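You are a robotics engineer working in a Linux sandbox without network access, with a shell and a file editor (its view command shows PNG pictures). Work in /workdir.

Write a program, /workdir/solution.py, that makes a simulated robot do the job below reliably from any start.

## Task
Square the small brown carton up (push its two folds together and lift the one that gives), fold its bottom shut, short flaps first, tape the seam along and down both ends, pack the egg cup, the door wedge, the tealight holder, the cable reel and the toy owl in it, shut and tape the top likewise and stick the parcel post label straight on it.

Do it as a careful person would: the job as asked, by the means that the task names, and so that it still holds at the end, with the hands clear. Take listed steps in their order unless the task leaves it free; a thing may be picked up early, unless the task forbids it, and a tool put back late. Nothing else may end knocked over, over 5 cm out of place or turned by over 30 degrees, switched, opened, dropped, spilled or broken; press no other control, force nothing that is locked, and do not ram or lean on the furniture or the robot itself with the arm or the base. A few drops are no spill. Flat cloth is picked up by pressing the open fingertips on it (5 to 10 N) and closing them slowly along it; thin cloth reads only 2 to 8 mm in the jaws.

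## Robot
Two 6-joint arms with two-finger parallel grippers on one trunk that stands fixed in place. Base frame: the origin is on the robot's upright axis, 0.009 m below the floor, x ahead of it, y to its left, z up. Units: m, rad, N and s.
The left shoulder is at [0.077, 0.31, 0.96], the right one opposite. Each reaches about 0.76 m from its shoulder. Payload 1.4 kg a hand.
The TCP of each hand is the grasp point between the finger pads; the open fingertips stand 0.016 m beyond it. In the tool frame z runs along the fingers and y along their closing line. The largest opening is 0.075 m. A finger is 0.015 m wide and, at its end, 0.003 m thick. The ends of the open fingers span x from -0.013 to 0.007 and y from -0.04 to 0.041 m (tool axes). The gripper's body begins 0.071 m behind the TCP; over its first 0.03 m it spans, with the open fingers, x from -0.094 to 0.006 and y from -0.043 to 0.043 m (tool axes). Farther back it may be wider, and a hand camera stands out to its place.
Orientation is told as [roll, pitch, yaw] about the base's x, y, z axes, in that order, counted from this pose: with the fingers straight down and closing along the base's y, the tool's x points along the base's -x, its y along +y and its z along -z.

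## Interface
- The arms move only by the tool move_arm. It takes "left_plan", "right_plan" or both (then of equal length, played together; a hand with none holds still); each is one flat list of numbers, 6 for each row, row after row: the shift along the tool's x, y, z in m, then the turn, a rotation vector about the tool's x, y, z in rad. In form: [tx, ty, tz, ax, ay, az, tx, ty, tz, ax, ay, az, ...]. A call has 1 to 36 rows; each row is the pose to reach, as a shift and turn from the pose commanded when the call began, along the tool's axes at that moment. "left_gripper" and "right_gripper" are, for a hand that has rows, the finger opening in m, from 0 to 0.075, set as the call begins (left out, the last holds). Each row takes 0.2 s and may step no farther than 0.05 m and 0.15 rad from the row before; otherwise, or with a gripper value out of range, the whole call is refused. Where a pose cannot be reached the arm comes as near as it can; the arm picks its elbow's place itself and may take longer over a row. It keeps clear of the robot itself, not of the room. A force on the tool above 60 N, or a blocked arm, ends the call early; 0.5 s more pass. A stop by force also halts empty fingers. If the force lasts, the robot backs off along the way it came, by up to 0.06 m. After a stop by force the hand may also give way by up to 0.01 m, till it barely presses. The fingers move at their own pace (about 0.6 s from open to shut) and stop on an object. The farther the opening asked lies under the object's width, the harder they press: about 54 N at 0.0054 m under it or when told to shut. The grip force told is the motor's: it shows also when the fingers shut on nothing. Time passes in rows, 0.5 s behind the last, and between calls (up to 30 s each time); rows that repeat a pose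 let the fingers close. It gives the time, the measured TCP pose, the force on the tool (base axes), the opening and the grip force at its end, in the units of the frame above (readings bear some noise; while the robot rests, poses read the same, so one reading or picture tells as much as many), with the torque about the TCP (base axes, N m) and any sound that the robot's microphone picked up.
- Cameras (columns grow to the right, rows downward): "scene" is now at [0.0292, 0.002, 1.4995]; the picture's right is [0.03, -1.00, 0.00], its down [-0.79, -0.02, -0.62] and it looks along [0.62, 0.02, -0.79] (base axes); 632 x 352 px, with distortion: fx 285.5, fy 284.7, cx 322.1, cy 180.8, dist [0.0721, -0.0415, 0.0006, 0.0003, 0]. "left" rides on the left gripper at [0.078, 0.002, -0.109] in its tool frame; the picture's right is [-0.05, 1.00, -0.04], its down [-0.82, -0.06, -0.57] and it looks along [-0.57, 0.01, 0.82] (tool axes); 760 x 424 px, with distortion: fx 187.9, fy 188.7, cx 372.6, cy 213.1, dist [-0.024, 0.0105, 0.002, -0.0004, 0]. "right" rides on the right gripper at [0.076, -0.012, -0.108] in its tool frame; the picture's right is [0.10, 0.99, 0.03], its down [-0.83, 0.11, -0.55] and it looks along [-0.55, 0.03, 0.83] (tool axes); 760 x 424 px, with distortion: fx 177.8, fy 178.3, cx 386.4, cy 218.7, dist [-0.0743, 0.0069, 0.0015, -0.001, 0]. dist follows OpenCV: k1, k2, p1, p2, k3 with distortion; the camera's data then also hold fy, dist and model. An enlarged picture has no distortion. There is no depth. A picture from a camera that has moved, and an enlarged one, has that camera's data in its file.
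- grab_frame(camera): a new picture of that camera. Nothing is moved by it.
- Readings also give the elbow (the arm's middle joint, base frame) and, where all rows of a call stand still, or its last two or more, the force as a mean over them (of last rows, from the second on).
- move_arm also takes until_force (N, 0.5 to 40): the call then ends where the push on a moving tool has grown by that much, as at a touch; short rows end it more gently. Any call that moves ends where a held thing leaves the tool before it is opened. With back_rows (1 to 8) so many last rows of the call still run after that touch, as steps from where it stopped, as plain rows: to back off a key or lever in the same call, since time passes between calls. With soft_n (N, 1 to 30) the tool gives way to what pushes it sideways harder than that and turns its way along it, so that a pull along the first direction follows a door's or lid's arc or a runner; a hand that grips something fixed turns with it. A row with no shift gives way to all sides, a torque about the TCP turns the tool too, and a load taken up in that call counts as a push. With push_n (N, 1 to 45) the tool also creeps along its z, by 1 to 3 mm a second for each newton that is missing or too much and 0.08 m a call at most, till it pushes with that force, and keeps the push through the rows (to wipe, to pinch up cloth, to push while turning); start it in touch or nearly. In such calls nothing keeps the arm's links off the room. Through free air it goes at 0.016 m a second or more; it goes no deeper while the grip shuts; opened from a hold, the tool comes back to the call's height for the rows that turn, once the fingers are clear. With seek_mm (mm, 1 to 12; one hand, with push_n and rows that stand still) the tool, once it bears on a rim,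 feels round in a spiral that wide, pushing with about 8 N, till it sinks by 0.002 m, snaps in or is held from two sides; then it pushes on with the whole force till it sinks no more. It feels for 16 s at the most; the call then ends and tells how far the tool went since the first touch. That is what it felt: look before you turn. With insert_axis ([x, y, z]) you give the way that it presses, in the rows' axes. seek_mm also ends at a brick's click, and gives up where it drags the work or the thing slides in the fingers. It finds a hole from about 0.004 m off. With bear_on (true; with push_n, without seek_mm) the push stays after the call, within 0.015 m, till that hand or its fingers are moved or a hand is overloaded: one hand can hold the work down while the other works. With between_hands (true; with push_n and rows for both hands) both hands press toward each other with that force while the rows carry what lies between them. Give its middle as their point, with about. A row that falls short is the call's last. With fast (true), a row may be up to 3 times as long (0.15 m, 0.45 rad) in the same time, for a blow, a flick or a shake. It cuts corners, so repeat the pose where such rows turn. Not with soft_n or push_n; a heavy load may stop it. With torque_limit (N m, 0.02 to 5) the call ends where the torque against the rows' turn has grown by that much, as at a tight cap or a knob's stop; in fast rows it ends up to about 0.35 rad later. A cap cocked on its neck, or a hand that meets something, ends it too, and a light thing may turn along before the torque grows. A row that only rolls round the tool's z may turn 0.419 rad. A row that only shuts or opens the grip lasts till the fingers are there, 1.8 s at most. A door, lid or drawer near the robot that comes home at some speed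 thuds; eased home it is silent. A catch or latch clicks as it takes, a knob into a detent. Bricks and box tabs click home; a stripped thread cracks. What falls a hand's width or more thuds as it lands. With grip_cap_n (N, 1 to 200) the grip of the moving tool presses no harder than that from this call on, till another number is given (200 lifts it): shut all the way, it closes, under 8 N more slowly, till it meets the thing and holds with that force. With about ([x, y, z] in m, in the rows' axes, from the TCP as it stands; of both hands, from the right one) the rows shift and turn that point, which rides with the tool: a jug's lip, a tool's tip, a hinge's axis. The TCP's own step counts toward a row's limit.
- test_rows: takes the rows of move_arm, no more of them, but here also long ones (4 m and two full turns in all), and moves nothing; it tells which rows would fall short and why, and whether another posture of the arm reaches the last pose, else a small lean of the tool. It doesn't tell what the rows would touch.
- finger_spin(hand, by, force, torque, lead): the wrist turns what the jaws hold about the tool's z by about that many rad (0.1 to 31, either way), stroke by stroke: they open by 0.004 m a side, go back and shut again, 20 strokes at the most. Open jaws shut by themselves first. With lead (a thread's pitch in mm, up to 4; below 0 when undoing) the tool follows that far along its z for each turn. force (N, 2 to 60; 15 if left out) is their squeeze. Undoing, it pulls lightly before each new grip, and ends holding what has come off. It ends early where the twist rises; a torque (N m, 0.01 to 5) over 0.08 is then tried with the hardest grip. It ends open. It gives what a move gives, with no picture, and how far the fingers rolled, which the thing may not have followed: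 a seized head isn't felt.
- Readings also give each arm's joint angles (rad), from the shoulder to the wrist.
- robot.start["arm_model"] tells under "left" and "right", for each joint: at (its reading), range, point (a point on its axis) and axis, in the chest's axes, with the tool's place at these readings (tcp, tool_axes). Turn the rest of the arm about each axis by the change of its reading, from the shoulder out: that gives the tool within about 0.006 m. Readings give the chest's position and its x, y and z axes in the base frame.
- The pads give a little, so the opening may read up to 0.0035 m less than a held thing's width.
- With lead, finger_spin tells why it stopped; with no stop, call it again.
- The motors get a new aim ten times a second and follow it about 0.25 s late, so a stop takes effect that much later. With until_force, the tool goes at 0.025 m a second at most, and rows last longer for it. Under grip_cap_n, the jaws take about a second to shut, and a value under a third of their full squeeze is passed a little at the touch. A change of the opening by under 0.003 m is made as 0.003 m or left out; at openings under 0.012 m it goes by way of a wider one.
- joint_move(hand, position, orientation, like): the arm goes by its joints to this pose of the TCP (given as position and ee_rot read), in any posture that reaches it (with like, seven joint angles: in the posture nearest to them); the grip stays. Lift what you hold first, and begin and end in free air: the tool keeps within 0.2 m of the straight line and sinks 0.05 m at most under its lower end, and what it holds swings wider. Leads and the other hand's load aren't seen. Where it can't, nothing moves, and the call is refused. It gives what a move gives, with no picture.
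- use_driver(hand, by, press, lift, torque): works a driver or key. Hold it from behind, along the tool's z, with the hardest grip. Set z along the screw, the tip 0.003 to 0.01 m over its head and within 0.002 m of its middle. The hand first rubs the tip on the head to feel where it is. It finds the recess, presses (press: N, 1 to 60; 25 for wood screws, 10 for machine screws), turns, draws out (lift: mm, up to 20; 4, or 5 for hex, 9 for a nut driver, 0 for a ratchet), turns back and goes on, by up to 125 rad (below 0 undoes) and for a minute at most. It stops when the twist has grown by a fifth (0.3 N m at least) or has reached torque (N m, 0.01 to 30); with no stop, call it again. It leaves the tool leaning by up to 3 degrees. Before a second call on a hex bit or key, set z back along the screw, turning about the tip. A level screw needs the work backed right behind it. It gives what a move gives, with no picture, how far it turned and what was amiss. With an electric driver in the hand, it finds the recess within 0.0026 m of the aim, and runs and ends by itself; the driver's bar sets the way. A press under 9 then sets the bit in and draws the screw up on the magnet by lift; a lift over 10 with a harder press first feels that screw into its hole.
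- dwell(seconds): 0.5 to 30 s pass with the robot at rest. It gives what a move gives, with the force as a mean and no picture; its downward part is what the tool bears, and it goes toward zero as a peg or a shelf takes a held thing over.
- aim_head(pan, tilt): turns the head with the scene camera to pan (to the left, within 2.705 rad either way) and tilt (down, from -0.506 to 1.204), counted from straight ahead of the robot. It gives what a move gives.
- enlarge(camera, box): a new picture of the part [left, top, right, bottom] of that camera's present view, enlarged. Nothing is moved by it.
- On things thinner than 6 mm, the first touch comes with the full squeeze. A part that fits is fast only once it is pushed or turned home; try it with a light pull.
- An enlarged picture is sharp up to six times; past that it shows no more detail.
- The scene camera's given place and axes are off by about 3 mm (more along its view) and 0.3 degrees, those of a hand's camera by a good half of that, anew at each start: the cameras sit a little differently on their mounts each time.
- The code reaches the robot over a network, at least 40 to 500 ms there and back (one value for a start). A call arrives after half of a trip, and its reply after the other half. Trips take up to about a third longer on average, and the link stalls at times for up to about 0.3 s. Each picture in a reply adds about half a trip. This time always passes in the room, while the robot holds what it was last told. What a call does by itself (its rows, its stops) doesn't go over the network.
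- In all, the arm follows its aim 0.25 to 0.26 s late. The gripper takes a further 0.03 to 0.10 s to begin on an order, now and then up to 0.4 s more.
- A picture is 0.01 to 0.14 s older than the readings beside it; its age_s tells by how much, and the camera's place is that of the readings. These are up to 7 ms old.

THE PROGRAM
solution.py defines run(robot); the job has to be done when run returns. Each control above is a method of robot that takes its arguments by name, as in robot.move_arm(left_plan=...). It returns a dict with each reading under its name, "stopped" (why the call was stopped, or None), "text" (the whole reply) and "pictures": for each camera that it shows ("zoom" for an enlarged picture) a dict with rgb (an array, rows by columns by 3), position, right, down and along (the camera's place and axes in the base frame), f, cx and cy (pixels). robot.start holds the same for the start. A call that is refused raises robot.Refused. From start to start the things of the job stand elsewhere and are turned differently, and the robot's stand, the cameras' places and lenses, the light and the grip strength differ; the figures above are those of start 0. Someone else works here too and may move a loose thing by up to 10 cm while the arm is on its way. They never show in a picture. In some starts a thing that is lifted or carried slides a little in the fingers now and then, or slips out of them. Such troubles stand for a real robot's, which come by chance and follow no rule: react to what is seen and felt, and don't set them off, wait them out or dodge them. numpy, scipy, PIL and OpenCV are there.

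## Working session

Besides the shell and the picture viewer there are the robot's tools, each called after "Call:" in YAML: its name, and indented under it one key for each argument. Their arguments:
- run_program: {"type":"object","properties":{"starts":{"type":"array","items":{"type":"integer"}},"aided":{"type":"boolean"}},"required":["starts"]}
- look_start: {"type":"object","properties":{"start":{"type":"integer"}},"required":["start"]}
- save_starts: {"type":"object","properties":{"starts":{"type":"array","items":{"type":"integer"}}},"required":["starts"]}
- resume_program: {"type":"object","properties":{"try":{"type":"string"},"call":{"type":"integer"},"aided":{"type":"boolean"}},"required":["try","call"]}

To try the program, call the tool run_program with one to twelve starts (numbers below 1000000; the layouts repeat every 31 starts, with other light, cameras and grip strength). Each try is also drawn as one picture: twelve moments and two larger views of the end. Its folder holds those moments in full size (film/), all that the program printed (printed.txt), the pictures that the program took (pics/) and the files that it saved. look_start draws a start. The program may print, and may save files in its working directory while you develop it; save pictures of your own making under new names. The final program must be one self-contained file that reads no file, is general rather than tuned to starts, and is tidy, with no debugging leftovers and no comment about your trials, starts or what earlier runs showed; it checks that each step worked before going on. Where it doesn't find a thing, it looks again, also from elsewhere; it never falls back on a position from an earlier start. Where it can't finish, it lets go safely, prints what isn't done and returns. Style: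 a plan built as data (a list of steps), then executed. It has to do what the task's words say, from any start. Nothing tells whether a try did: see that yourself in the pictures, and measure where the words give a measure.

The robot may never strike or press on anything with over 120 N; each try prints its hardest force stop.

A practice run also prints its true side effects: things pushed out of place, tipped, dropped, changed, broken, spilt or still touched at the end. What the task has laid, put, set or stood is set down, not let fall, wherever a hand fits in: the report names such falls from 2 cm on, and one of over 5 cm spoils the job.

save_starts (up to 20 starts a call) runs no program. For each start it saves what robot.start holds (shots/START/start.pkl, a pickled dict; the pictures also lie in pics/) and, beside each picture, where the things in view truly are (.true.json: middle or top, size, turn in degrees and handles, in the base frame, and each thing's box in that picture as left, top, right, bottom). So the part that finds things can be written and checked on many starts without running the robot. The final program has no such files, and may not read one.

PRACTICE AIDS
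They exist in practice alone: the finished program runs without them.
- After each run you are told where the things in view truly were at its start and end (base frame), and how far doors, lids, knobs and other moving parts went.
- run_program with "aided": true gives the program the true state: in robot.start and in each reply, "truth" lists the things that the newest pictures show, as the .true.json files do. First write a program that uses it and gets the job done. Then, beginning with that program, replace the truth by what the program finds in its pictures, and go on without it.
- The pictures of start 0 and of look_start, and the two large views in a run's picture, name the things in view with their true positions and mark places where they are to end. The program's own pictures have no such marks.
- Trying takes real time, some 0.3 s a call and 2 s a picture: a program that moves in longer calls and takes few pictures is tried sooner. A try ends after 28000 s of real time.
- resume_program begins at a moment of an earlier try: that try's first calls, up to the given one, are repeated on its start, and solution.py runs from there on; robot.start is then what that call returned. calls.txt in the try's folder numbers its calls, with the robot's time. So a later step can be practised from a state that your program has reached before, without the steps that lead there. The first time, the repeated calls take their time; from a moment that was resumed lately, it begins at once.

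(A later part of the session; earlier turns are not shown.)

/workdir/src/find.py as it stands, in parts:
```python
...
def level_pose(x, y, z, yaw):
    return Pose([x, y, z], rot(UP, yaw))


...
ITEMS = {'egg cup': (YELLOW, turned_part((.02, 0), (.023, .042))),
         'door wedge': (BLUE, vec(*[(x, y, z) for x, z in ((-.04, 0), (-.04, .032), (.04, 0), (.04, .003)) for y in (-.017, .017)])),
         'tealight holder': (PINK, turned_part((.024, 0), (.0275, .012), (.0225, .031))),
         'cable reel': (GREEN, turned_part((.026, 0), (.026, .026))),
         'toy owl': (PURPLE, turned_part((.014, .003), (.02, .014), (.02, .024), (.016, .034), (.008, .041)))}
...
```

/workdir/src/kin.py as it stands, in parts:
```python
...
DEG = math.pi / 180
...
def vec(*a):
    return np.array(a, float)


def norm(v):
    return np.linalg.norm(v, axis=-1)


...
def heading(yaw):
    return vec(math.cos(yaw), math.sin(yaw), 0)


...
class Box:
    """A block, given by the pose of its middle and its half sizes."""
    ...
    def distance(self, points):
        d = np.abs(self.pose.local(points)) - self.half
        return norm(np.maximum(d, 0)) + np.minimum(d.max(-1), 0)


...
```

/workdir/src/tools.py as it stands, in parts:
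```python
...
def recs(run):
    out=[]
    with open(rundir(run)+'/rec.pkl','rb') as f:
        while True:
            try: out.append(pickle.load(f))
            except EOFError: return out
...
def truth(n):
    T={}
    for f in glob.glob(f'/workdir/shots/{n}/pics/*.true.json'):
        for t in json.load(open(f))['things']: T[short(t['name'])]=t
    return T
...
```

```bash
cd /workdir && cat lg zs dry sub.py src/fake.py src/tools.py; ls runs | tail -20
```

```text
#!/bin/bash
# lg [run] [width] : the log without plain calls (A=regex keeps these angles, e.g. A=lw or A=.bf)
d=$(ls -d runs/${1:-}* | tail -1); [ -d runs/$1 ] && d=runs/$1; echo $d; grep -v '^#[0-9]* [a-z_]* t=\|^     [lr] \|^viewing' $d/log.txt | sed -E "s/\b(${A:-zzz}):/\1=/g; s/ ?\b[a-z]{2,3}:-?[0-9]+\??//g; s/np.float64|array//g; s/(-?[0-9]+)\.([] ,])/\1\2/g; s/-0\b([] ,])/0\1/g; s/\[ +/[/g; s/\| -?180.0 -?0.0//; s/(0\.[0-9]{3})[0-9]+( |\])/\1\2/g" | tr -s ' ' | cut -c1-${2:-200}
#!/usr/bin/env python3
"""zs run cols width [first last]: sheet of the run's pictures (zooms only unless ALL=1)"""
import sys,os; sys.path.insert(0,'/workdir/src')
from tools import *
os.system('rm -f tmp/a.png'); a=sys.argv; run=a[1] if a[1]!='-' else os.path.basename(sorted(glob.glob('runs/*'))[-1])
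vs=[v for v in views(run) if (v.zoom or os.environ.get('ALL')) and (len(a)<5 or int(a[4])<=v.n<=int(a[5]))]
w=int(a[3]); ims=[]
for v in vs:
    im=cv2.resize(v.rgb,(w,w*v.h//v.w),interpolation=cv2.INTER_AREA); cv2.putText(im,str(v.n),(2,12),0,.45,(255,255,0)); ims.append(im)
sheet(ims,int(a[2])); print(len(ims))
#!/bin/bash
# dry [starts]: kinematic dry runs of solution.py; lists costly choices and failures
export OMP_NUM_THREADS=1 OPENBLAS_NUM_THREADS=1
S=${@:-$(seq 0 30)}
echo $S | tr ' ' '\n' | xargs -P2 -I{} sh -c 'python3 /workdir/src/fake.py {} 2>&1 | tail -4 | cut -c1-150 > /workdir/tmp/dry{}.txt'
for s in $S; do tail -1 tmp/dry$s.txt; awk '/^=====/{step=$2" "$3" "$4" "$5} /^steer/{if($2>'${LIM:-12}')print "  ",step":",$0} /^choose/&&!/stand_up l|grip_for_packing/{if($0~/\] [0-9.]+ \[/)print "  ",$0} /^XXXXX|Error|^SOFT/{print "  ",step":",$0} /^table|^label plan/{print "  ",$0}' tmp/fake$s/log.txt | sed "s/np.float64(\([0-9]*\...\)[0-9]*)/\1/; s/\(0\.[0-9][0-9]\)[0-9]*/\1/g; s/| -*180.0 0.0//" | tr -s ' ' | uniq | cut -c1-170; done
def sub(f,a,b,n=1):
    f='/workdir/src/'+f+'.py'; s=open(f).read(); assert a in s,(f,a); open(f,'w').write(s.replace(a,b) if n==0 else s.replace(a,b,n))
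"""dry run of solution.py (dev build) with a kinematic stand-in: python3 src/fake.py START  (survey pictures of run 053, or checkpoint of RESUME)"""
import sys,os,runpy,pickle,glob,time,copy
sys.path.insert(0,'/workdir/src')
from tools import *
S=sys.argv[1]
class Fake:
    class Refused(Exception): pass
    def __init__(s):
        s.start=start(int(S)%31); s.now=dict(s.start,truth=[],text='clock',stopped=None,pictures={})
    def put(s,h,p):
        q=ARM[h].inverse([p])[0][0]; d=ARM[h].side
        s.now[h+'_position']=list(p.p); s.now[h+'_ee_rot']=list(to_rpy(p.R)); s.now[h+'_joint angles']=[d*q[0],q[1],0,q[2],q[3],math.pi/2-d*q[4],-d*q[5]]
    def __getattr__(s,name):
        def f(**k):
            if name in('grab_frame','enlarge'): return dict(text='',pictures={'zoom' if name=='enlarge' else k['camera']:s.start['pictures'][k['camera']]})
            rig=sys._getframe(1).f_locals['self']; s.now=dict(rig.now,truth=[],text='clock',stopped=None,pictures={})
            if name=='joint_move': s.put(k['hand'],Pose(k['position'],from_rpy(k['orientation'])))
            if name=='dwell': s.now['clock']+=k['seconds']
            if name=='move_arm':
                fr=sys._getframe(1); st={}
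                while fr: st[fr.f_code.co_name]=fr; fr=fr.f_back
                for h in HANDS:
                    if h+'_plan' in k:
                        a=rig.arm[h]; s.put(h,ARM[h].forward(a.inverse([st['move'].f_locals['last'][h]])[0][0]-rig.offset[h])); n=len(k[h+'_plan'])/30
                        if h+'_gripper' in k: s.now[h+'_gripper_width']=k[h+'_gripper'] or (st['take_up'].f_locals['width'] if 'take_up' in st else 0)
                s.now['clock']=round(s.now['clock']+n+.7,1)
            return s.now
        return f
os.makedirs('/workdir/tmp/fake'+S,exist_ok=True); os.chdir('/workdir/tmp/fake'+S)
G=runpy.run_path('/workdir/solution.py'); g=G['run'].__globals__; B=g['Bench']; W={'taped':-LEFT}
vs=None if g['RESUME'] or not os.path.exists('/workdir/runs/053_start'+S) or S=='23' else views('053_start'+S)
_look=g['Rig'].look
g['Rig'].look=lambda r,c,box=None: vs[0] if c=='scene' and vs else _look(r,c)
def view_of(b,p,half): W['b']=b; b.view=vs[{.8:5,.42:1,.3:2,.22:3,.35:4}.get(half,1)] if vs else 1; return b.view
B.view_of=view_of
if not vs and not g['RESUME']:
    T=truth(int(S)); lp=g['level_pose']; lb=T['parcel post label']; c=T.get('carton',dict(centre=vec(*lb['centre'])-[.24,.1,.0732],yaw=-90)); L=c['centre'][2]-.0018; p=vec(*c['centre'])+.075*heading(c['yaw']*DEG)
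    box=lambda t,yaw=None: g['Box'](lp(*t['centre'],(t['yaw'] if yaw is None else yaw)*DEG),vec(*t['size'])/2)
    C=g['flat_carton'](*p[:2],L,c['yaw']*DEG); t=T['parcel post label']; _vo=B.view_of
    g.update(card_votes=lambda *a:0,search_carton=lambda *a:C,see_level=lambda *a:(L,C),see_gun=lambda *a:W['b'].table*lp(.17,.27,.029,-.2),
             see_label=lambda *a:lp(*lb['centre'],(lb['yaw']+90)*DEG),see_item=lambda v,l,n,f:box(T[n],None if n=='door wedge' else 0),see_tray=lambda v,l,m,f=g['see_tray']:f(W['b'].wide,l,m))
def stub(name,f):
    real=g[name]; g[name]=lambda *a,**k: real(*a,**k) if W['b'].index==0 else f(W['b'],*a,**k)
stub('see_carton',lambda b,*a: b.shapes[0]); stub('see_gun',lambda b,*a: b.gun); stub('see_item',lambda b,v,l,n,f: b.items[n])
stub('see_label',lambda b,v,l,h,*a: b.carton.lid() if a else None if 'label' in b.load.values() else b.label)
g['fit_arm']=lambda *a:(np.zeros(15),1); g['compare']=lambda *a:0; g['true_item']=lambda *a:0
g['taped_share']=lambda v,l,p,a: 1.0*((p.mean(0)-W['b'].carton.pose.p)@W['taped']>0)
def wrapf(name,f):
    real=g[name]
    def w(*a,**k): r=real(*a,**k); x=f(*a,**k); return r if x is None else x
    g[name]=w
wrapf('shove',lambda b,s,t: W.update(taped=rot(UP,t)@W['taped'])); wrapf('lay_strip',lambda b: W.update(taped=b.carton.pose.R[:,0])); wrapf('is_packed',lambda *a: True)
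r=Fake(); t=time.time(); G['run'](r); print(S,'sim %.0f s, cpu %.0f s'%(r.now['clock'],time.time()-t))
"""offline helpers"""
import sys, json, glob, pickle, os, time
sys.path.insert(0,'/workdir/src')
from rig import *
from PIL import Image
np.set_printoptions(precision=4,suppress=True,linewidth=170)
Pose.__repr__ = lambda s: '[%.4f %.4f %.4f | %.1f %.1f %.1f]' % (*s.p, *np.degrees(to_rpy(s.R)))
ARM={h:Arm(h) for h in HANDS}
def load(f):
    f=sorted(glob.glob(f))[0] if '*' in f else f
    d=json.load(open(f[:-4]+'.json')); d['rgb']=np.array(Image.open(f).convert('RGB'))
    v=View(d); v.file=f
    return v
def ortho(v,frame,x0,x1,y0,y1,res,grid=None):
    xs=np.arange(x0,x1,res); ys=np.arange(y1,y0,-res)
    X,Y=np.meshgrid(xs,ys)
    uv=v.project(frame.at(np.stack([X,Y,0*X],-1))).astype(np.float32)
    im=cv2.remap(v.rgb,uv[...,0],uv[...,1],cv2.INTER_CUBIC)
    if grid:
        o=im.copy()
        for x in np.arange(np.ceil(x0/grid),x1/grid):
            c=int(round((x*grid-x0)/res)); cv2.line(o,(c,0),(c,im.shape[0]),(255,255,255),1); cv2.putText(im,'%d'%round(x*grid*1000),(c+1,10),0,0.33,(255,255,0))
        for y in np.arange(np.ceil(y0/grid),y1/grid):
            c=int(round((y1-y*grid)/res)); cv2.line(o,(0,c),(im.shape[1],c),(255,255,255),1); cv2.putText(im,'%d'%round(y*grid*1000),(1,c-1),0,0.33,(255,255,0))
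        im=(0.8*im+0.2*o).astype(np.uint8)
    return im
def save(im,f='/workdir/tmp/a.png'): Image.fromarray(im).save(f)
def sheet(ims,cols,f='/workdir/tmp/a.png',scale=1):
    ims=[cv2.resize(i,None,fx=scale,fy=scale,interpolation=cv2.INTER_AREA) if scale!=1 else i for i in ims]
    h=max(i.shape[0] for i in ims); w=max(i.shape[1] for i in ims)
    W=np.zeros((h*((len(ims)+cols-1)//cols),w*min(cols,len(ims)),3),np.uint8)
    for k,i in enumerate(ims): W[k//cols*h:k//cols*h+i.shape[0],k%cols*w:k%cols*w+i.shape[1]]=i if i.ndim==3 else i[...,None]
    save(W,f)
def rundir(run): return sorted(glob.glob('/workdir/runs/%s*'%run if 'start' not in run else '/workdir/runs/'+run))[0]
def recs(run):
    out=[]
    with open(rundir(run)+'/rec.pkl','rb') as f:
        while True:
            try: out.append(pickle.load(f))
            except EOFError: return out
def short(n): return n.replace('small brown carton ', '').replace('small brown ', '')
def views(run):
    """all pictures of a run, with .n (call), .cam, .now (readings), .T (truth so far)"""
    fs=[f for f in sorted(glob.glob(rundir(run)+'/pics/*.png'),key=lambda f:int(os.path.basename(f).split('_')[0])) if not os.path.basename(f).startswith('000')]
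    rs=recs(run); k=sum(r['name'] in('grab_frame','enlarge') for r in rs)
    out=[];now=None;T={}
    metas=[(f,json.load(open(f[:-4]+'.json'))) for f in fs]; i=0
    for r in rs:
        if 'left_position' in r: now=r
        for t in r.get('truth',[]): T[short(t['name'])]=dict(t,n=r['n'])
        if r['name'] in('grab_frame','enlarge'):
            c=list(r['cams'].values())[0]
            j=next((j for j in range(i,len(metas)) if abs(metas[j][1]['f']-c['f'])<.01 and abs(metas[j][1]['cx']-c['cx'])<.01 and np.allclose(metas[j][1]['position'],c['position'],atol=1e-5)),None)
            if j is None: continue
            i=j+1
            v=load(metas[j][0]); v.n=r['n']; v.cam=r['args']['camera']; v.now=now; v.T=dict(T); v.zoom=r['name']=='enlarge'
            if v.cam in HANDS and now:
                v.mount=P(now,v.cam).inv()*v.pose; v.q=ARM[v.cam].joints(now[v.cam+'_joint angles']); v.pose=ARM[v.cam].forward(v.q+r['offset'][v.cam])*v.mount
            if now: v.arms=arms_of(now,r['offset'])
            out.append(v)
    return out
def P(r,h): return Pose(r[h+'_position'],from_rpy(r[h+'_ee_rot']))
def start(n): return pickle.load(open(f'/workdir/shots/{n}/start.pkl','rb'))
def truth(n):
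    T={}
    for f in glob.glob(f'/workdir/shots/{n}/pics/*.true.json'):
        for t in json.load(open(f))['things']: T[short(t['name'])]=t
    return T
from see import *
def arms_of(now,off=None):
    b=[ARM[h].balls(ARM[h].joints(now[h+'_joint angles'])+(0 if off is None else off[h]),now[h+'_gripper_width']) for h in HANDS]
    return np.vstack([x[0] for x in b]),np.concatenate([x[1] for x in b])
def draw(v,boxes,im=None,col=(255,0,0)):
    im=v.rgb.copy() if im is None else im
    o,p,n=outline(v,boxes,0.004)
    if len(o):
      for u in v.project(on_boxes(boxes,o,p)): cv2.circle(im,(int(round(u[0])),int(round(u[1]))),0,col,-1)
    return im
051_start6
052_start6
053_start10
053_start14
053_start15
053_start18
053_start19
053_start2
053_start20
053_start23
053_start24
053_start26
053_start30
053_start7
054_start0
054_start13
054_start23
054_start6
054_start8
054_start9
```

```bash
cd /workdir && A=lw ./lg 054_start6 190 | sed -n '/square the carton/,$p' | head -70
```

```text
===== square the carton up attempt 0 call 75 t 129.9 cpu 6
carton [0.405 -0.211 0.754 ] yaw -107.5 corner 2.0 [0 0 0 0 0 0 0 0] share 0.91 cover 0.99 off [0 0 0]
carton [0.427 -0.261 0.754 ] yaw -93.4 corner 2.0 [0 0 0 0 0 0 0 0] share 0.95 cover 1.00 off [-8 9 0]
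 true [-4 -74 5] -93.0 0 lw=2
choose square_up l [40, 35] 3.87 [1.3 2.7]
choose square_up r [20] 0.20 
carton [0.427 -0.261 0.754 ] yaw -93.4 corner 2.0 [0 0 0 0 0 0 0 0] share 0.95 cover 1.00 off [0 0 0]
>> ((12, 17), ([-4, -2, -4]), ([-3, 8, 0])) [-1.5 -11.4 -6.2] [1.1 15 1.7] [0.427, -0.182, 0.747] -95.0 0 lw=12
>> ((30, 9), ([-3, 0, -5]), ([-5, 7, -1])) [-1.1 -5.6 -6.6] [1 7.6 0.5] [0.427, -0.181, 0.747] -95.0 0 lw=30
>> ((60, 2), ([-2, 2, -5]), ([-1, -4, -4])) [-0.6 -0.7 -2.6] [0.7 3.1 -0.2] [0.428, -0.182, 0.749] -94.0 1 lw=53
>> (((128.0), 1.5), ([-3, 3, -5]), ([5, -6, 1])) [-0.4 -0.5 -1.9] [0.3 3.7 -0.8] [0.442, -0.188, 0.75] -84.0 2 lw=125
>> (((90.0), 0), ([-2, 4, -6]), ([0, 2, 3])) [-0.7 0.6 -3.3] [-1.1 -0.7 0.2] [0.437, -0.184, 0.747] -88.0 0 lw=87
carton [0.441 -0.211 0.820] yaw -87.6 corner 66.1 [1 1 0 1 0 1 0 0] share 0.93 cover 0.99 off [10 -23 -6]
>> peak 128 corner 66.1 [-0.7 0.6 -3.3] [-0.5 -0.8 0.4] [0.437, -0.184, 0.747] -88.0 0 lw=65
>> (((135.0), 1.5), ([-3, 3, -2]), ([6, -3, 8])) [0.1 -1.5 -2.3] [0.5 3.4 -1.8] [0.439, -0.194, 0.752] -84.0 3 lw=133
>> (((90.0), 0), ([-2, 5, -5]), ([1, 2, 4])) [0.2 -1.1 -5.1] [0.1 -0.6 -0.3] [0.439, -0.196, 0.747] -86.0 0 lw=92
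carton [0.442 -0.193 0.826] yaw -85.7 corner 90.2 [1 2 0 1 0 2 0 0] share 0.81 cover 1.00 off [11 -5 0]
>> peak 160 corner 90.2 [0.2 -1.1 -5.1] [0 -0.6 0 ] [0.439, -0.196, 0.747] -86.0 0 lw=90
carton [0.442 -0.193 0.826] yaw -85.7 corner 90.3 [1 1 0 1 0 1 0 0] share 0.86 cover 0.99 off [11 -5 0]
 true [0 0 77] -86.0 0 lw=90
===== stand the carton bottom up attempt 0 call 103 t 263.8 cpu 8
choose stand_up l [25, 60, 50, -1] 1.07 [0.3 0 0 0 0 0 0 0.1]
choose stand_up r [25, 65, 20, 1] 0.60 
carton [0.442 -0.193 0.826] yaw -85.5 corner 90.5 [1 2 0 1 0 1 0 0] share 0.84 cover 0.99 off [0 0 0]
>> 0.003 [-0.2 0.3 2.3] [1.8 -0.7 -3 ] [0.277, -0.186, 0.853] -85.0 60 lw=85
carton [0.422 -0.178 0.874] yaw -85.2 corner 95.2 [0 2 1 0 0 1 -1 -3] share 0.96 cover 0.98 off [37 12 0]
 true [76 -1 1] -85.0 90 lw=84
===== lay the tape gun ready attempt 0 call 113 t 298.0 cpu 9
===== fold the short bottom flaps attempt 0 call 113 t 298.0 cpu 9
steer 0.3 l 0,0 r 0,0
carton [0.422 -0.178 0.874] yaw -85.2 corner 95.2 [0 2 1 0 0 1 -1 -3] share 0.95 cover 0.99 off [0 0 0]
carton [0.397 -0.196 0.874] yaw -89.5 corner 86.1 [-1 2 4 0 0 1 -1 -6] share 0.35 cover 0.69 off [28 -7 0]
carton [0.441 -0.185 0.874] yaw -63.6 corner 111.8 [0 2 1 0 0 1 -1 -3] share 0.93 cover 0.98 off [71 5 0]
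 true [76 7 1] -64.0 90 lw=68
steer 0.3 l 0,0,0 r 1,0,0
carton [0.441 -0.185 0.874] yaw -63.6 corner 111.8 [0 2 1 0 0 1 -1 -3] share 0.92 cover 0.98 off [0 0 0]
carton [0.399 -0.167 0.874] yaw -83.3 corner 101.5 [0 1 4 0 1 1 -1 -3] share 0.24 cover 0.57 off [29 22 0]
carton [0.466 -0.169 0.874] yaw -45.6 corner 115.2 [0 2 1 0 0 1 -1 -3] share 0.87 cover 0.98 off [96 20 0]
 true [72 26 1] -46.0 90 lw=64
steer 0.5 l 0,0,0,0 r 1,1,0,0
carton [0.466 -0.169 0.874] yaw -45.6 corner 115.1 [-1 2 1 1 0 2 -1 -3] share 0.87 cover 0.99 off [0 0 0]
carton [0.378 -0.193 0.874] yaw -100.3 corner 114.5 [0 2 4 0 -1 1 -1 -2] share 0.06 cover 0.28 off [9 -4 0]
carton [0.476 -0.150 0.874] yaw -33.1 corner 114.6 [-1 -1 1 1 0 1 -1 -3] share 0.83 cover 0.99 off [107 39 0]
 true [64 41 1] -33.0 90 lw=65
steer 0.8 l 0,0,0,0,1 r 1,1,1,0,0
carton [0.476 -0.150 0.874] yaw -33.0 corner 114.6 [-1 -1 1 1 0 3 0 -3] share 0.85 cover 0.99 off [0 0 0]
carton [0.411 -0.179 0.875] yaw -65.8 corner 121.2 [-1 0 1 -6 -9 -1 -4 -6] share 0.30 cover 0.86 off [41 10 1]
carton [0.418 -0.181 0.874] yaw -56.3 corner 112.0 [0 -2 1 0 0 1 -1 -3] share 0.90 cover 0.97 off [48 9 0]
 true [74 17 1] -56.0 90 lw=68
steer 0.4 l 0,0,0 r 1,0,0
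carton [0.417 -0.181 0.874] yaw -56.3 corner 112.0 [0 -2 1 0 0 1 -1 -3] share 0.89 cover 0.98 off [0 0 0]
carton [0.390 -0.173 0.874] yaw -84.8 corner 101.5 [0 -1 2 0 -4 2 -2 -3] share 0.13 cover 0.56 off [20 17 0]
carton [0.439 -0.166 0.874] yaw -40.9 corner 114.1 [0 -5 1 1 0 1 0 -3] share 0.86 cover 0.97 off [69 24 0]
 true [69 33 1] -41.0 90 lw=65
XXXXX the carton does not stay where it is put call 148
>> [-0.3 1.1 0.5] [-1 -1 0.4] [0.366, -0.201, 0.871] -41.0 90 lw=65
carton [0.438 -0.166 0.874] yaw -40.9 corner 114.2 [0 -5 1 1 0 2 0 -3] share 0.85 cover 0.98 off [0 0 0]
 true [69 33 1] -41.0 90 lw=65
===== fold the short bottom flaps attempt 1 call 154 t 389.8 cpu 16
steer 0.6 l 0,0,0,0 r 1,1,0,0
carton [0.439 -0.166 0.874] yaw -40.9 corner 114.1 [0 -5 1 1 0 2 0 -3] share 0.83 cover 0.98 off [0 0 0]
carton [0.384 -0.174 0.874] yaw -82.0 corner 104.3 [0 -5 1 1 -3 4 0 -3] share 0.16 cover 0.63 off [14 15 0]
carton [0.425 -0.175 0.874] yaw -48.6 corner 110.9 [0 -4 1 0 0 1 -1 -3] share 0.86 cover 0.98 off [56 15 0]
 true [72 28 1] -49.0 90 lw=69
steer 0.5 l 0,0,0,0 r 1,1,0,0
carton [0.425 -0.175 0.874 ] yaw -48.6 corner 110.8 [0 -4 1 0 0 2 -1 -3] share 0.85 cover 0.98 off [0 0 0]
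carton [0.388 -0.178 0.874] yaw -79.3 corner 107.6 [0 -4 0 -3 -3 3 -1 -2] share 0.12 cover 0.67 off [19 12 0]
carton [0.420 -0.179 0.874] yaw -52.0 corner 112.0 [0 -3 1 0 0 1 -1 -3] share 0.90 cover 0.98 off [51 11 0]
 true [73 22 1] -52.0 90 lw=68
steer 0.4 l 0,0,0,0 r 1,1,0,0
```

```bash
cd /workdir && A=lw ./lg 054_start8 190 | sed -n '/square the carton/,/short bottom/p' | head -60
```

```text
===== square the carton up attempt 0 call 78 t 126.9 cpu 6
carton [0.449 -0.276 0.754] yaw -89.3 corner 2.0 [0 0 0 0 0 0 0 0] share 0.79 cover 1.00 off [0 0 0]
carton [0.430 -0.301 0.754] yaw -89.7 corner 2.0 [0 0 0 0 0 0 0 0] share 0.95 cover 1.00 off [16 8 0]
 true [1 -75 5] -90.0 0 lw=2
choose square_up l [40, 40] 0.40 
choose square_up r [30] 0.42 
carton [0.430 -0.301 0.754] yaw -89.7 corner 2.0 [0 0 0 0 0 0 0 0] share 0.94 cover 1.00 off [0 0 0]
>> ((12, 17), ([-1, -1, -3]), ([0, 9, 1])) [-0.9 -11.8 -6.9] [-0.2 14.6 1.9] [0.436, -0.22, 0.751] -90.0 0 lw=11
>> ((30, 9), ([-2, 0, -4]), ([-4, 7, -1])) [-0.7 -5.8 -7.3] [0.8 8.1 -0.2] [0.434, -0.22, 0.751] -91.0 0 lw=29
>> ((60, 2), ([-1, 3, -5]), ([0, -6, -5])) [-0.1 -1.8 -3.9] [0.4 3.4 -0.3] [0.436, -0.22, 0.753] -90.0 1 lw=52
>> (((128.0), 1.5), ([-2, 3, -4]), ([6, -7, 2])) [0.3 -1.7 -3 ] [0.3 4.2 -1.7] [0.446, -0.225, 0.755] -83.0 2 lw=124
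>> (((90.0), 0), ([0, 4, -4]), ([0, 2, 3])) [0.4 -1.4 -6.1] [-0.4 -0.4 -0.1] [0.44, -0.221, 0.751] -87.0 0 lw=87
carton [0.435 -0.252 0.819] yaw -87.1 corner 64.3 [1 1 0 0 0 0 0 0] share 0.95 cover 1.00 off [5 -24 -7]
>> peak 128 corner 64.3 [0.4 -1.4 -6.1] [-0.3 -0.5 0.4] [0.44, -0.221, 0.751] -87.0 0 lw=64
>> (((135.0), 1.5), ([-1, 4, -5]), ([9, 0, 20])) [0.4 -2.2 -3.1] [0.4 3.5 -5.2] [0.444, -0.217, 0.751] -86.0 0 lw=54
>> (((90.0), 0), ([1, 5, -4]), ([-1, 3, 3])) [0.6 -2 -6.6] [-0.6 -0.5 -0.4] [0.443, -0.218, 0.751] -86.0 0 lw=48
carton [0.440 -0.267 0.808] yaw -86.0 corner 48.1 [1 1 0 1 1 0 0 -1] share 0.91 cover 1.00 off [10 -38 -18]
>> peak 162 corner 48.1 [0.7 -2.1 -6.6] [-0.5 -0.4 -0.1] [0.443, -0.218, 0.751] -86.0 0 lw=48
carton [0.440 -0.267 0.808] yaw -86.0 corner 48.0 [2 0 0 0 1 0 0 -1] share 0.95 cover 1.00 off [10 -38 -18]
 true [4 -50 59] -86.0 0 lw=48
XXXXX the carton is not square call 106
>> [-0.6 -0.2 -1.5] [-0.5 0.2 -0.8] [0.443, -0.218, 0.751] -86.0 0 lw=48
carton [0.440 -0.267 0.808] yaw -86.0 corner 47.8 [2 0 0 0 1 0 0 -1] share 0.96 cover 1.00 off [0 0 0]
 true [4 -50 59] -86.0 0 lw=48?
===== square the carton up attempt 1 call 108 t 258.0 cpu 8
choose square_up l [40, 40] 0.40 
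choose square_up r [40] 0.42 
carton [0.440 -0.267 0.808] yaw -86.0 corner 47.8 [2 0 0 0 1 0 0 0] share 0.92 cover 1.00 off [0 0 0]
>> (((128.0), 1.5), ([-3, 9, -5]), ([5, -4, 1])) [5.4 -9.7 -9.2] [0.2 3.1 -1.2] [0.447, -0.212, 0.754] -83.0 2 lw=124
>> (((90.0), 0), ([-2, 9, -5]), ([0, 2, 0])) [2.3 -4.7 -9.2] [-0.8 -0.6 0.6] [0.444, -0.207, 0.751] -85.0 0 lw=86
carton [0.440 -0.232 0.822] yaw -85.3 corner 69.4 [0 1 0 0 0 0 0 0] share 0.91 cover 1.00 off [4 -13 -5]
>> peak 128 corner 69.4 [2.3 -4.7 -9.2] [-0.4 -0.7 1.2] [0.444, -0.207, 0.751] -85.0 0 lw=69
>> (((135.0), 1.5), ([-1, 8, -5]), ([7, -7, 4])) [4.6 -8.6 -7.7] [-0.4 3.7 -1.3] [0.453, -0.218, 0.756] -80.0 2 lw=133
>> (((90.0), 0), ([-1, 8, -5]), ([0, 2, 1])) [2 -4.1 -8.6] [-0.2 -0.9 0.7] [0.447, -0.214, 0.751] -84.0 0 lw=89
carton [0.441 -0.213 0.826] yaw -83.8 corner 89.5 [0 1 -1 0 0 1 -1 1] share 0.87 cover 1.00 off [5 5 0]
>> peak 156 corner 89.5 [2 -4.1 -8.6] [-0.5 -1 1.3] [0.447, -0.214, 0.751] -84.0 0 lw=89
carton [0.441 -0.213 0.826] yaw -83.9 corner 89.5 [1 1 -1 0 0 1 -1 1] share 0.86 cover 1.00 off [5 5 0]
 true [1 -1 77] -84.0 0 lw=89
===== stand the carton bottom up attempt 0 call 126 t 363.9 cpu 10
choose stand_up l [25, 60, 50, -1] 1.07 [0.3 0 0 0 0 0 0 0.1]
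choose stand_up r [25, 65, 20, 1] 0.83 
carton [0.441 -0.213 0.826] yaw -83.9 corner 89.6 [1 1 -1 0 0 1 0 1] share 0.82 cover 0.99 off [0 0 0]
>> 0.002 [-0.2 0.2 1.7] [1 -0.6 -2.2] [0.287, -0.189, 0.859] -83.0 61 lw=85
carton [0.416 -0.179 0.874] yaw -83.9 corner 94.8 [0 1 2 -1 0 0 0 -3] share 0.98 cover 0.99 off [27 11 0]
 true [77 2 0] -84.0 90 lw=85
===== lay the tape gun ready attempt 0 call 138 t 404.3 cpu 12
===== fold the short bottom flaps attempt 0 call 138 t 404.3 cpu 12
```

```bash
cd /workdir && for r in 020 026 027 030 031 032 036 039 044 049 052; do d=$(ls -d runs/${r}_* | head -1); echo -n "$d: "; grep -o 'lw:[0-9-]*' $d/log.txt | uniq | tr '\n' ' ' | sed 's/lw://g' | cut -c1-220; echo; done; A=lw ./lg 054_start23 170 | sed -n '/square the carton/,/short bottom/p' | head -24
```

```text
runs/020_start6: 2 10 49 135 87 81 73 70 51 

runs/026_start6: 91 90 88 87 

runs/027_start6: 87 88 89 87 

runs/030_start6: 88 

runs/031_start6: 88 87 88 

runs/032_start6: 88 89 

runs/036_start6: 89 

runs/039_start6: 89 

runs/044_start6: 89 

runs/049_start6: 89 

runs/052_start6: 
===== square the carton up attempt 0 call 75 t 126.4 cpu 6
carton [0.460 -0.226 0.748] yaw -108.0 corner 2.0 [0 0 0 0 0 0 0 0] share 0.92 cover 1.00 off [0 0 0]
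carton [0.46 -0.228 0.748] yaw -108.1 corner 2.0 [0 0 0 0 0 0 0 0] share 0.90 cover 1.00 off [25 37 1]
 true [-25 -72 5] -108.0 0 lw=2
carton [0.459 -0.228 0.748] yaw -108.1 corner 2.0 [0 0 0 0 0 0 0 0] share 0.90 cover 1.00 off [0 0 0]
carton [0.459 -0.229 0.748] yaw -108.0 corner 2.0 [0 0 0 0 0 0 0 0] share 0.92 cover 1.00 off [25 36 1]
 true [-24 -71 5] -108.0 0 lw=2
carton [0.459 -0.229 0.748] yaw -108.0 corner 2.0 [0 0 0 0 0 0 0 0] share 0.87 cover 1.00 off [0 0 0]
carton [0.459 -0.231 0.748] yaw -108.0 corner 2.0 [0 0 0 0 0 0 0 0] share 0.90 cover 1.00 off [24 34 1]
 true [-24 -71 5] -108.0 0 lw=2
choose square_up l [20, 40] 3.74 [0.8 3 ]
choose square_up r [0] 0.19 
carton [0.459 -0.231 0.748] yaw -108.0 corner 2.0 [0 0 0 0 0 0 0 0] share 0.89 cover 1.00 off [0 0 0]
>> ((12, 17), ([-8, -6, -6]), ([3, 6, -1])) [-4.3 -10.3 -6.5] [4 14.2 1.5] [0.486, -0.155, 0.739] -109.0 0 lw=11
>> ((30, 9), ([-6, -3, -6]), ([0, -3, -3])) [-2.1 -5.2 -7.1] [2.9 9.3 -0.5] [0.486, -0.154, 0.749] -109.0 5 lw=15
>> ((60, 2), ([-5, -1, -7]), ([0, -5, -4])) [0.1 -1.1 -3.2] [1 3 -0.1] [0.484, -0.154, 0.74] -109.0 1 lw=54
>> (((128.0), 1.5), ([-5, 0, -5]), ([3, -5, 5])) [1.2 -1.5 -1.7] [0.7 3.5 -1.4] [0.497, -0.157, 0.742] -102.0 1 lw=121
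>> (((90.0), 0), ([-3, 2, -6]), ([-2, 1, -4])) [-0.3 0.4 -3.8] [-0.5 0 -0.8] [0.495, -0.157, 0.739] -103.0 0 lw=89
carton [0.486 -0.166 0.82 ] yaw -103.1 corner 83.3 [0 0 0 5 0 0 10 0] share 0.45 cover 0.84 off [5 -4 0]
carton [0.459 -0.185 0.842] yaw 166.3 corner 90.5 [0 -3 -4 0 0 1 -5 -17] share 0.41 cover 0.93 off [-22 -24 22]
carton [0.545 -0.194 0.751] yaw -17.6 corner 2.0 [0 0 0 0 0 0 0 0] share 0.14 cover 0.82 off [64 -32 -69]
carton [0.485 -0.191 0.811] yaw -103.0 corner 62.0 [-1 1 0 0 -1 1 -1 2] share 0.72 cover 0.99 off [4 -30 -9]
carton [0.484 -0.191 0.811 ] yaw -103.0 corner 62.1 [-1 1 0 1 0 1 -1 2] share 0.78 cover 0.99 off [3 -30 -9]
>> peak 128 corner 62.1 [-0.3 0.4 -3.8] [-0.3 0.1 -1 ] [0.495, -0.157, 0.739] -103.0 0 lw=62
```

```bash
cd /workdir && ls runs/054_start8 runs/054_start8/film | head -50; python3 - <<'E'
import sys; sys.path.insert(0,'src')
from tools import *
r=recs('054_start8')
for t in r[125]['truth']:
    if 'carton' in t['name']: print(t)
E
```

```text
runs/054_start8:
calls.txt
ck_126.pkl
ck_138.pkl
ck_17.pkl
ck_40.pkl
ck_62.pkl
ck_78.pkl
film
film.png
log.txt
pics
printed.txt
rec.pkl
solution.py

runs/054_start8/film:
00_0s.png
01_30s.png
02_54s.png
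03_81s.png
04_111s.png
05_140s.png
06_169s.png
07_256s.png
08_347s.png
09_442s.png
10_546s.png
11_654s.png
{'name': 'small brown carton', 'centre': [0.447, -0.214, 0.751], 'size': [0.22, 0.101, 0.004], 'yaw': -84.0, 'tilt': 0, 'foot_top_z': [0.749, 0.753]}
{'name': 'small brown carton inside', 'top': [0.402, -0.219, 0.828], 'size': [0.208, 0.138], 'yaw': -84.0}
{'name': 'small brown carton right bottom flap', 'centre': [0.375, -0.335, 0.828], 'handles': [[0.345, -0.338, 0.804]], 'moves': 'turns', 'axis': [0.0, 0.01, -1.0], 'pivot': [0.413, -0.331, 0.828], 'now': -0.0, 'shut_open': [90.0, 0.0]}
{'name': 'small brown carton back bottom flap', 'centre': [0.359, -0.225, 0.905], 'handles': [[0.333, -0.263, 0.905]], 'moves': 'turns', 'axis': [0.11, -0.99, 0.0], 'pivot': [0.397, -0.22, 0.905], 'now': 0.0, 'shut_open': [90.0, 0.0]}
{'name': 'small brown carton right wall', 'centre': [0.459, -0.325, 0.828], 'moves': 'turns', 'axis': [-0.99, -0.11, 0.0], 'pivot': [0.459, -0.323, 0.753], 'now': 89.5, 'shut_open': [90.0, 0.0]}
```

```bash
cd /workdir && sed -n '/^#114 /,/^#122 /p' runs/054_start6/log.txt | cut -c1-170; ./zs 054_start6 3 520 110 135
```

```text
#114 move_arm t=304.2 {'left_gripper': 0.0}
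     l [0.4141 -0.0234 0.9092 | 0.6 -77.2 -79.4] F[0.9, -0.4, 0.7] w0.0000
#115 move_arm t=309.5 {'right_gripper': 0.0}
     r [0.4243 -0.3292 0.9061 | 53.7 -38.6 5.1] F[-0.3, -0.1, 0.7] w0.0000
#116 enlarge t=None {'camera': 'scene', 'box': [205, 105, 452, 243]}
carton [ 0.4224 -0.1783  0.8742] yaw -85.2 corner 95.2 [-0.  2.  1.  0.  0.  1. -1. -3.] share 0.95 cover 0.99 off [ 0. -0.  0.]
#117 move_arm t=311.6 
     l [0.4030 -0.0531 0.9075 | 1.2 -77.7 -82.0] F[-1.5, 2.2, 0.0] w0.0000
     r [0.4254 -0.2986 0.9048 | 56.5 -37.6 3.9] F[1.5, -2.1, 0.2] w0.0000
#118 move_arm t=314.1 
     l [0.3611 -0.0704 0.9075 | 2.4 -78.4 -84.4] F[0.4, -0.3, -0.8] w0.0000
     r [0.3654 -0.3053 0.9096 | 64.5 -18.1 -9.7] F[1.2, -0.9, -0.6] w0.0000
#119 move_arm t=315.8 
     l [0.3717 -0.0364 0.8971 | -2.4 -76.6 -76.6] F[0.4, -0.7, -0.5] w0.0000
     r [0.3636 -0.3426 0.9071 | 61.2 -20.5 -9.2] F[-1.1, 1.2, 0.8] w0.0000
#120 enlarge t=None {'camera': 'scene', 'box': [217, 121, 463, 258]}
carton [ 0.3977 -0.1969  0.8741] yaw -89.5 corner 86.1 [-1.  2.  4.  0.  0.  1. -1. -6.] share 0.35 cover 0.69 off [28. -7. -0.]
carton [ 0.4413 -0.1852  0.8743] yaw -63.6 corner 111.8 [-0.  2.  1.  0.  0.  1. -1. -3.] share 0.93 cover 0.98 off [71.  5.  0.]
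  true [76.  7.  1.] -64.0 90 bbf:-3? btf:0? bw:106 fbf:0 ftf:1 lbf:0 ltf:0 lw:68 rbf:0 rtf:0 rw:68
steer 0.3 l 0,0,0 r 1,0,0
#121 move_arm t=320.0 {'left_gripper': 0.0}
     l [0.3896 -0.0445 0.9032 | 72.2 -43.5 -170.9] F[-1.0, 0.4, 0.8] w0.0000
#122 move_arm t=322.5 {'right_gripper': 0.0}
7
```

View /workdir/tmp/a.png

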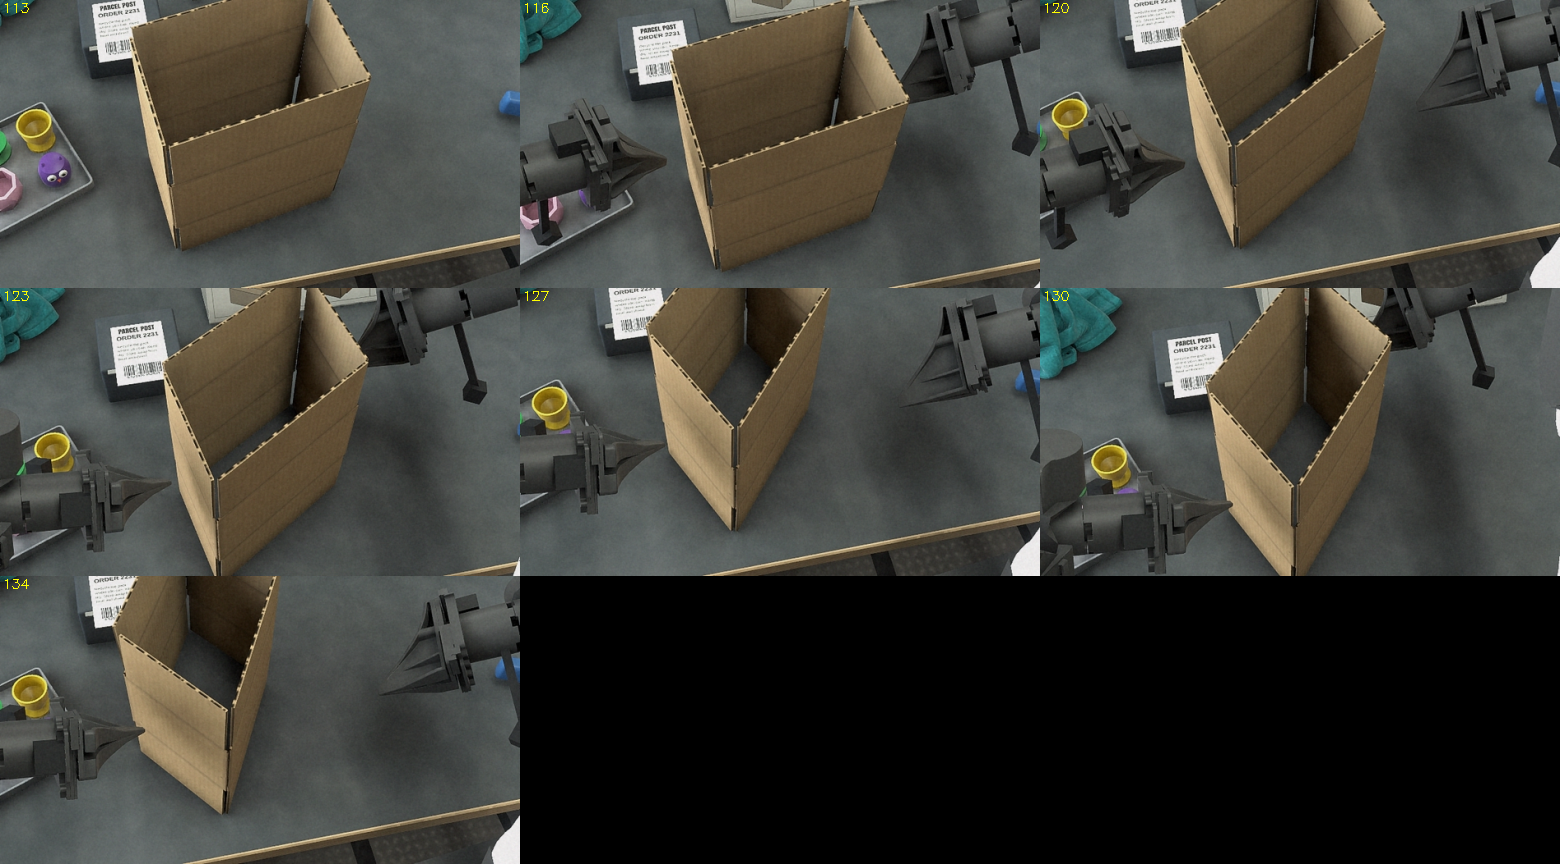

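```bash
cd /workdir && cat > tmp/g.py <<'E'
import sys; sys.path.insert(0,'/workdir/src')
from tools import *
from find import *
for s in range(31):
    T=truth(s); c=T.get('carton')
    if not c: print(s,'no carton', [k for k in T if 'wall' in k or 'flap' in k][:2]); continue
    a=heading(c['yaw']*DEG); f=vec(*c['centre'])-.11*a; r=f+.37*a
    it=[(norm((vec(*T[n]['centre'])-f)[:2]),n) for n in ITEMS if n in T]
    tr=[t for n,t in T.items() if 'tray' in n]
    d=Box(level_pose(*tr[0]['centre'],tr[0]['yaw']*DEG),vec(*tr[0]['size'])/2).distance(f) if tr and 'centre' in tr[0] else -1
    lb=T['parcel post label']['centre']; m=np.mean([T[n]['centre'] for n in ITEMS if n in T],0)
    print(s,'yaw %d'%c['yaw'],'Lfold',np.round(f[:2],2),'%.2f'%norm(f[:2]-[.06,.3]),'Rfold',np.round(r[:2],2),'%.2f'%norm(r[:2]-[.06,-.3]),'item %.2f'%min(it)[0],'items',np.round(m[:2],2),'label',np.round(lb[:2],2))
E
python3 tmp/g.py; grep -h '^table' runs/054_*/log.txt
```

```text
0 yaw -82 Lfold [ 0.51 -0.03] 0.56 Rfold [ 0.56 -0.4 ] 0.51 item 0.10 items [0.5  0.13] label [ 0.75 -0.11]
1 yaw -80 Lfold [ 0.44 -0.15] 0.59 Rfold [ 0.5  -0.51] 0.49 item 0.14 items [0.47 0.08] label [ 0.76 -0.16]
2 yaw -68 Lfold [0.39 0.02] 0.43 Rfold [ 0.53 -0.33] 0.47 item 0.12 items [0.39 0.2 ] label [ 0.65 -0.  ]
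3 yaw -95 Lfold [0.41 0.04] 0.43 Rfold [ 0.37 -0.33] 0.31 item 0.15 items [0.38 0.26] label [0.61 0.12]
4 yaw -91 Lfold [ 0.39 -0.1 ] 0.52 Rfold [ 0.38 -0.47] 0.37 item 0.24 items [0.51 0.16] label [ 0.7  -0.03]
5 yaw -75 Lfold [0.46 0.03] 0.48 Rfold [ 0.55 -0.32] 0.49 item 0.18 items [0.62 0.22] label [0.74 0.01]
6 yaw -108 Lfold [ 0.46 -0.04] 0.52 Rfold [ 0.34 -0.39] 0.30 item 0.10 items [0.51 0.12] label [ 0.66 -0.08]
7 yaw -119 Lfold [ 0.47 -0.09] 0.57 Rfold [ 0.29 -0.42] 0.26 item 0.17 items [0.46 0.15] label [ 0.63 -0.15]
8 yaw -89 Lfold [ 0.45 -0.09] 0.56 Rfold [ 0.46 -0.46] 0.43 item 0.16 items [0.6  0.06] label [ 0.67 -0.14]
9 yaw -77 Lfold [ 0.35 -0.16] 0.55 Rfold [ 0.44 -0.52] 0.44 item 0.10 items [ 0.48 -0.03] label [ 0.63 -0.24]
10 yaw -105 Lfold [ 0.42 -0.16] 0.59 Rfold [ 0.33 -0.52] 0.34 item 0.23 items [0.44 0.12] label [ 0.67 -0.2 ]
11 no carton ['back bottom flap', 'front bottom flap']
12 yaw -92 Lfold [ 0.49 -0.09] 0.57 Rfold [ 0.47 -0.46] 0.44 item 0.13 items [0.52 0.08] label [ 0.73 -0.09]
13 yaw -86 Lfold [0.37 0.01] 0.43 Rfold [ 0.4  -0.36] 0.34 item 0.27 items [0.54 0.29] label [ 0.61 -0.  ]
14 yaw -70 Lfold [ 0.43 -0.2 ] 0.62 Rfold [ 0.56 -0.55] 0.55 item 0.17 items [0.57 0.  ] label [ 0.72 -0.22]
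15 yaw -73 Lfold [ 0.36 -0.17] 0.56 Rfold [ 0.47 -0.52] 0.46 item 0.23 items [0.5  0.06] label [ 0.66 -0.18]
16 yaw -79 Lfold [ 0.49 -0.12] 0.60 Rfold [ 0.56 -0.48] 0.53 item 0.17 items [0.56 0.1 ] label [ 0.72 -0.08]
17 no carton ['back bottom flap', 'front bottom flap']
18 yaw -63 Lfold [ 0.34 -0.05] 0.45 Rfold [ 0.51 -0.38] 0.45 item 0.14 items [0.38 0.18] label [ 0.64 -0.01]
19 yaw -103 Lfold [ 0.57 -0.08] 0.63 Rfold [ 0.49 -0.44] 0.45 item 0.13 items [0.6 0.1] label [ 0.76 -0.12]
20 yaw -98 Lfold [0.37 0.01] 0.42 Rfold [ 0.31 -0.36] 0.26 item 0.11 items [0.39 0.18] label [ 0.64 -0.02]
21 yaw -75 Lfold [ 0.42 -0.04] 0.50 Rfold [ 0.52 -0.4 ] 0.47 item 0.18 items [0.49 0.18] label [0.7  0.04]
22 yaw -75 Lfold [ 0.36 -0.06] 0.48 Rfold [ 0.46 -0.42] 0.42 item 0.14 items [0.41 0.11] label [ 0.63 -0.02]
23 no carton ['front bottom flap', 'left bottom flap']
24 yaw -87 Lfold [ 0.39 -0.03] 0.47 Rfold [ 0.41 -0.4 ] 0.36 item 0.12 items [0.47 0.13] label [ 0.67 -0.14]
25 yaw -102 Lfold [ 0.52 -0.06] 0.59 Rfold [ 0.45 -0.42] 0.41 item 0.15 items [0.54 0.14] label [ 0.75 -0.08]
26 yaw -82 Lfold [ 0.48 -0.11] 0.59 Rfold [ 0.53 -0.48] 0.50 item 0.21 items [0.66 0.11] label [ 0.73 -0.19]
27 yaw -90 Lfold [ 0.44 -0.01] 0.49 Rfold [ 0.44 -0.38] 0.38 item 0.14 items [0.52 0.17] label [ 0.65 -0.02]
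28 yaw -94 Lfold [ 0.43 -0.05] 0.51 Rfold [ 0.4  -0.42] 0.37 item 0.20 items [0.5  0.23] label [ 0.65 -0.05]
29 yaw -90 Lfold [ 0.42 -0.15] 0.58 Rfold [ 0.42 -0.52] 0.42 item 0.13 items [0.51 0.03] label [ 0.64 -0.21]
30 yaw -92 Lfold [0.46 0.06] 0.47 Rfold [ 0.45 -0.31] 0.39 item 0.20 items [0.57 0.28] label [0.7  0.04]
table [0.4429 -0.9188 0.7460 | -180.0 0.0 -174.6] spots [ 0.48 -0.19] [ 0.48 -0.3 ] [ 0.47 -0.21]
table [0.2898 -0.7964 0.7386 | -180.0 0.0 -175.8] spots [ 0.37 -0.19] [ 0.37 -0.31] [ 0.43 -0.19]
table [0.2179 -0.8834 0.7409 | 180.0 0.0 173.4] spots [ 0.405 -0.19 ] [ 0.38 -0.31] [ 0.435 -0.19 ]
table [0.1915 -0.8546 0.7477 | 180.0 0.0 174.2] spots [ 0.37 -0.19] [ 0.37 -0.31] [ 0.435 -0.195]
table [0.1842 -0.9152 0.7480 | 180.0 0.0 173.4] spots [ 0.375 -0.19 ] [ 0.37 -0.31] [ 0.415 -0.235]
table [0.1765 -1.0202 0.7427 | 180.0 0.0 176.2] spots [ 0.365 -0.28 ] [ 0.37 -0.4 ] [ 0.435 -0.19 ]
```

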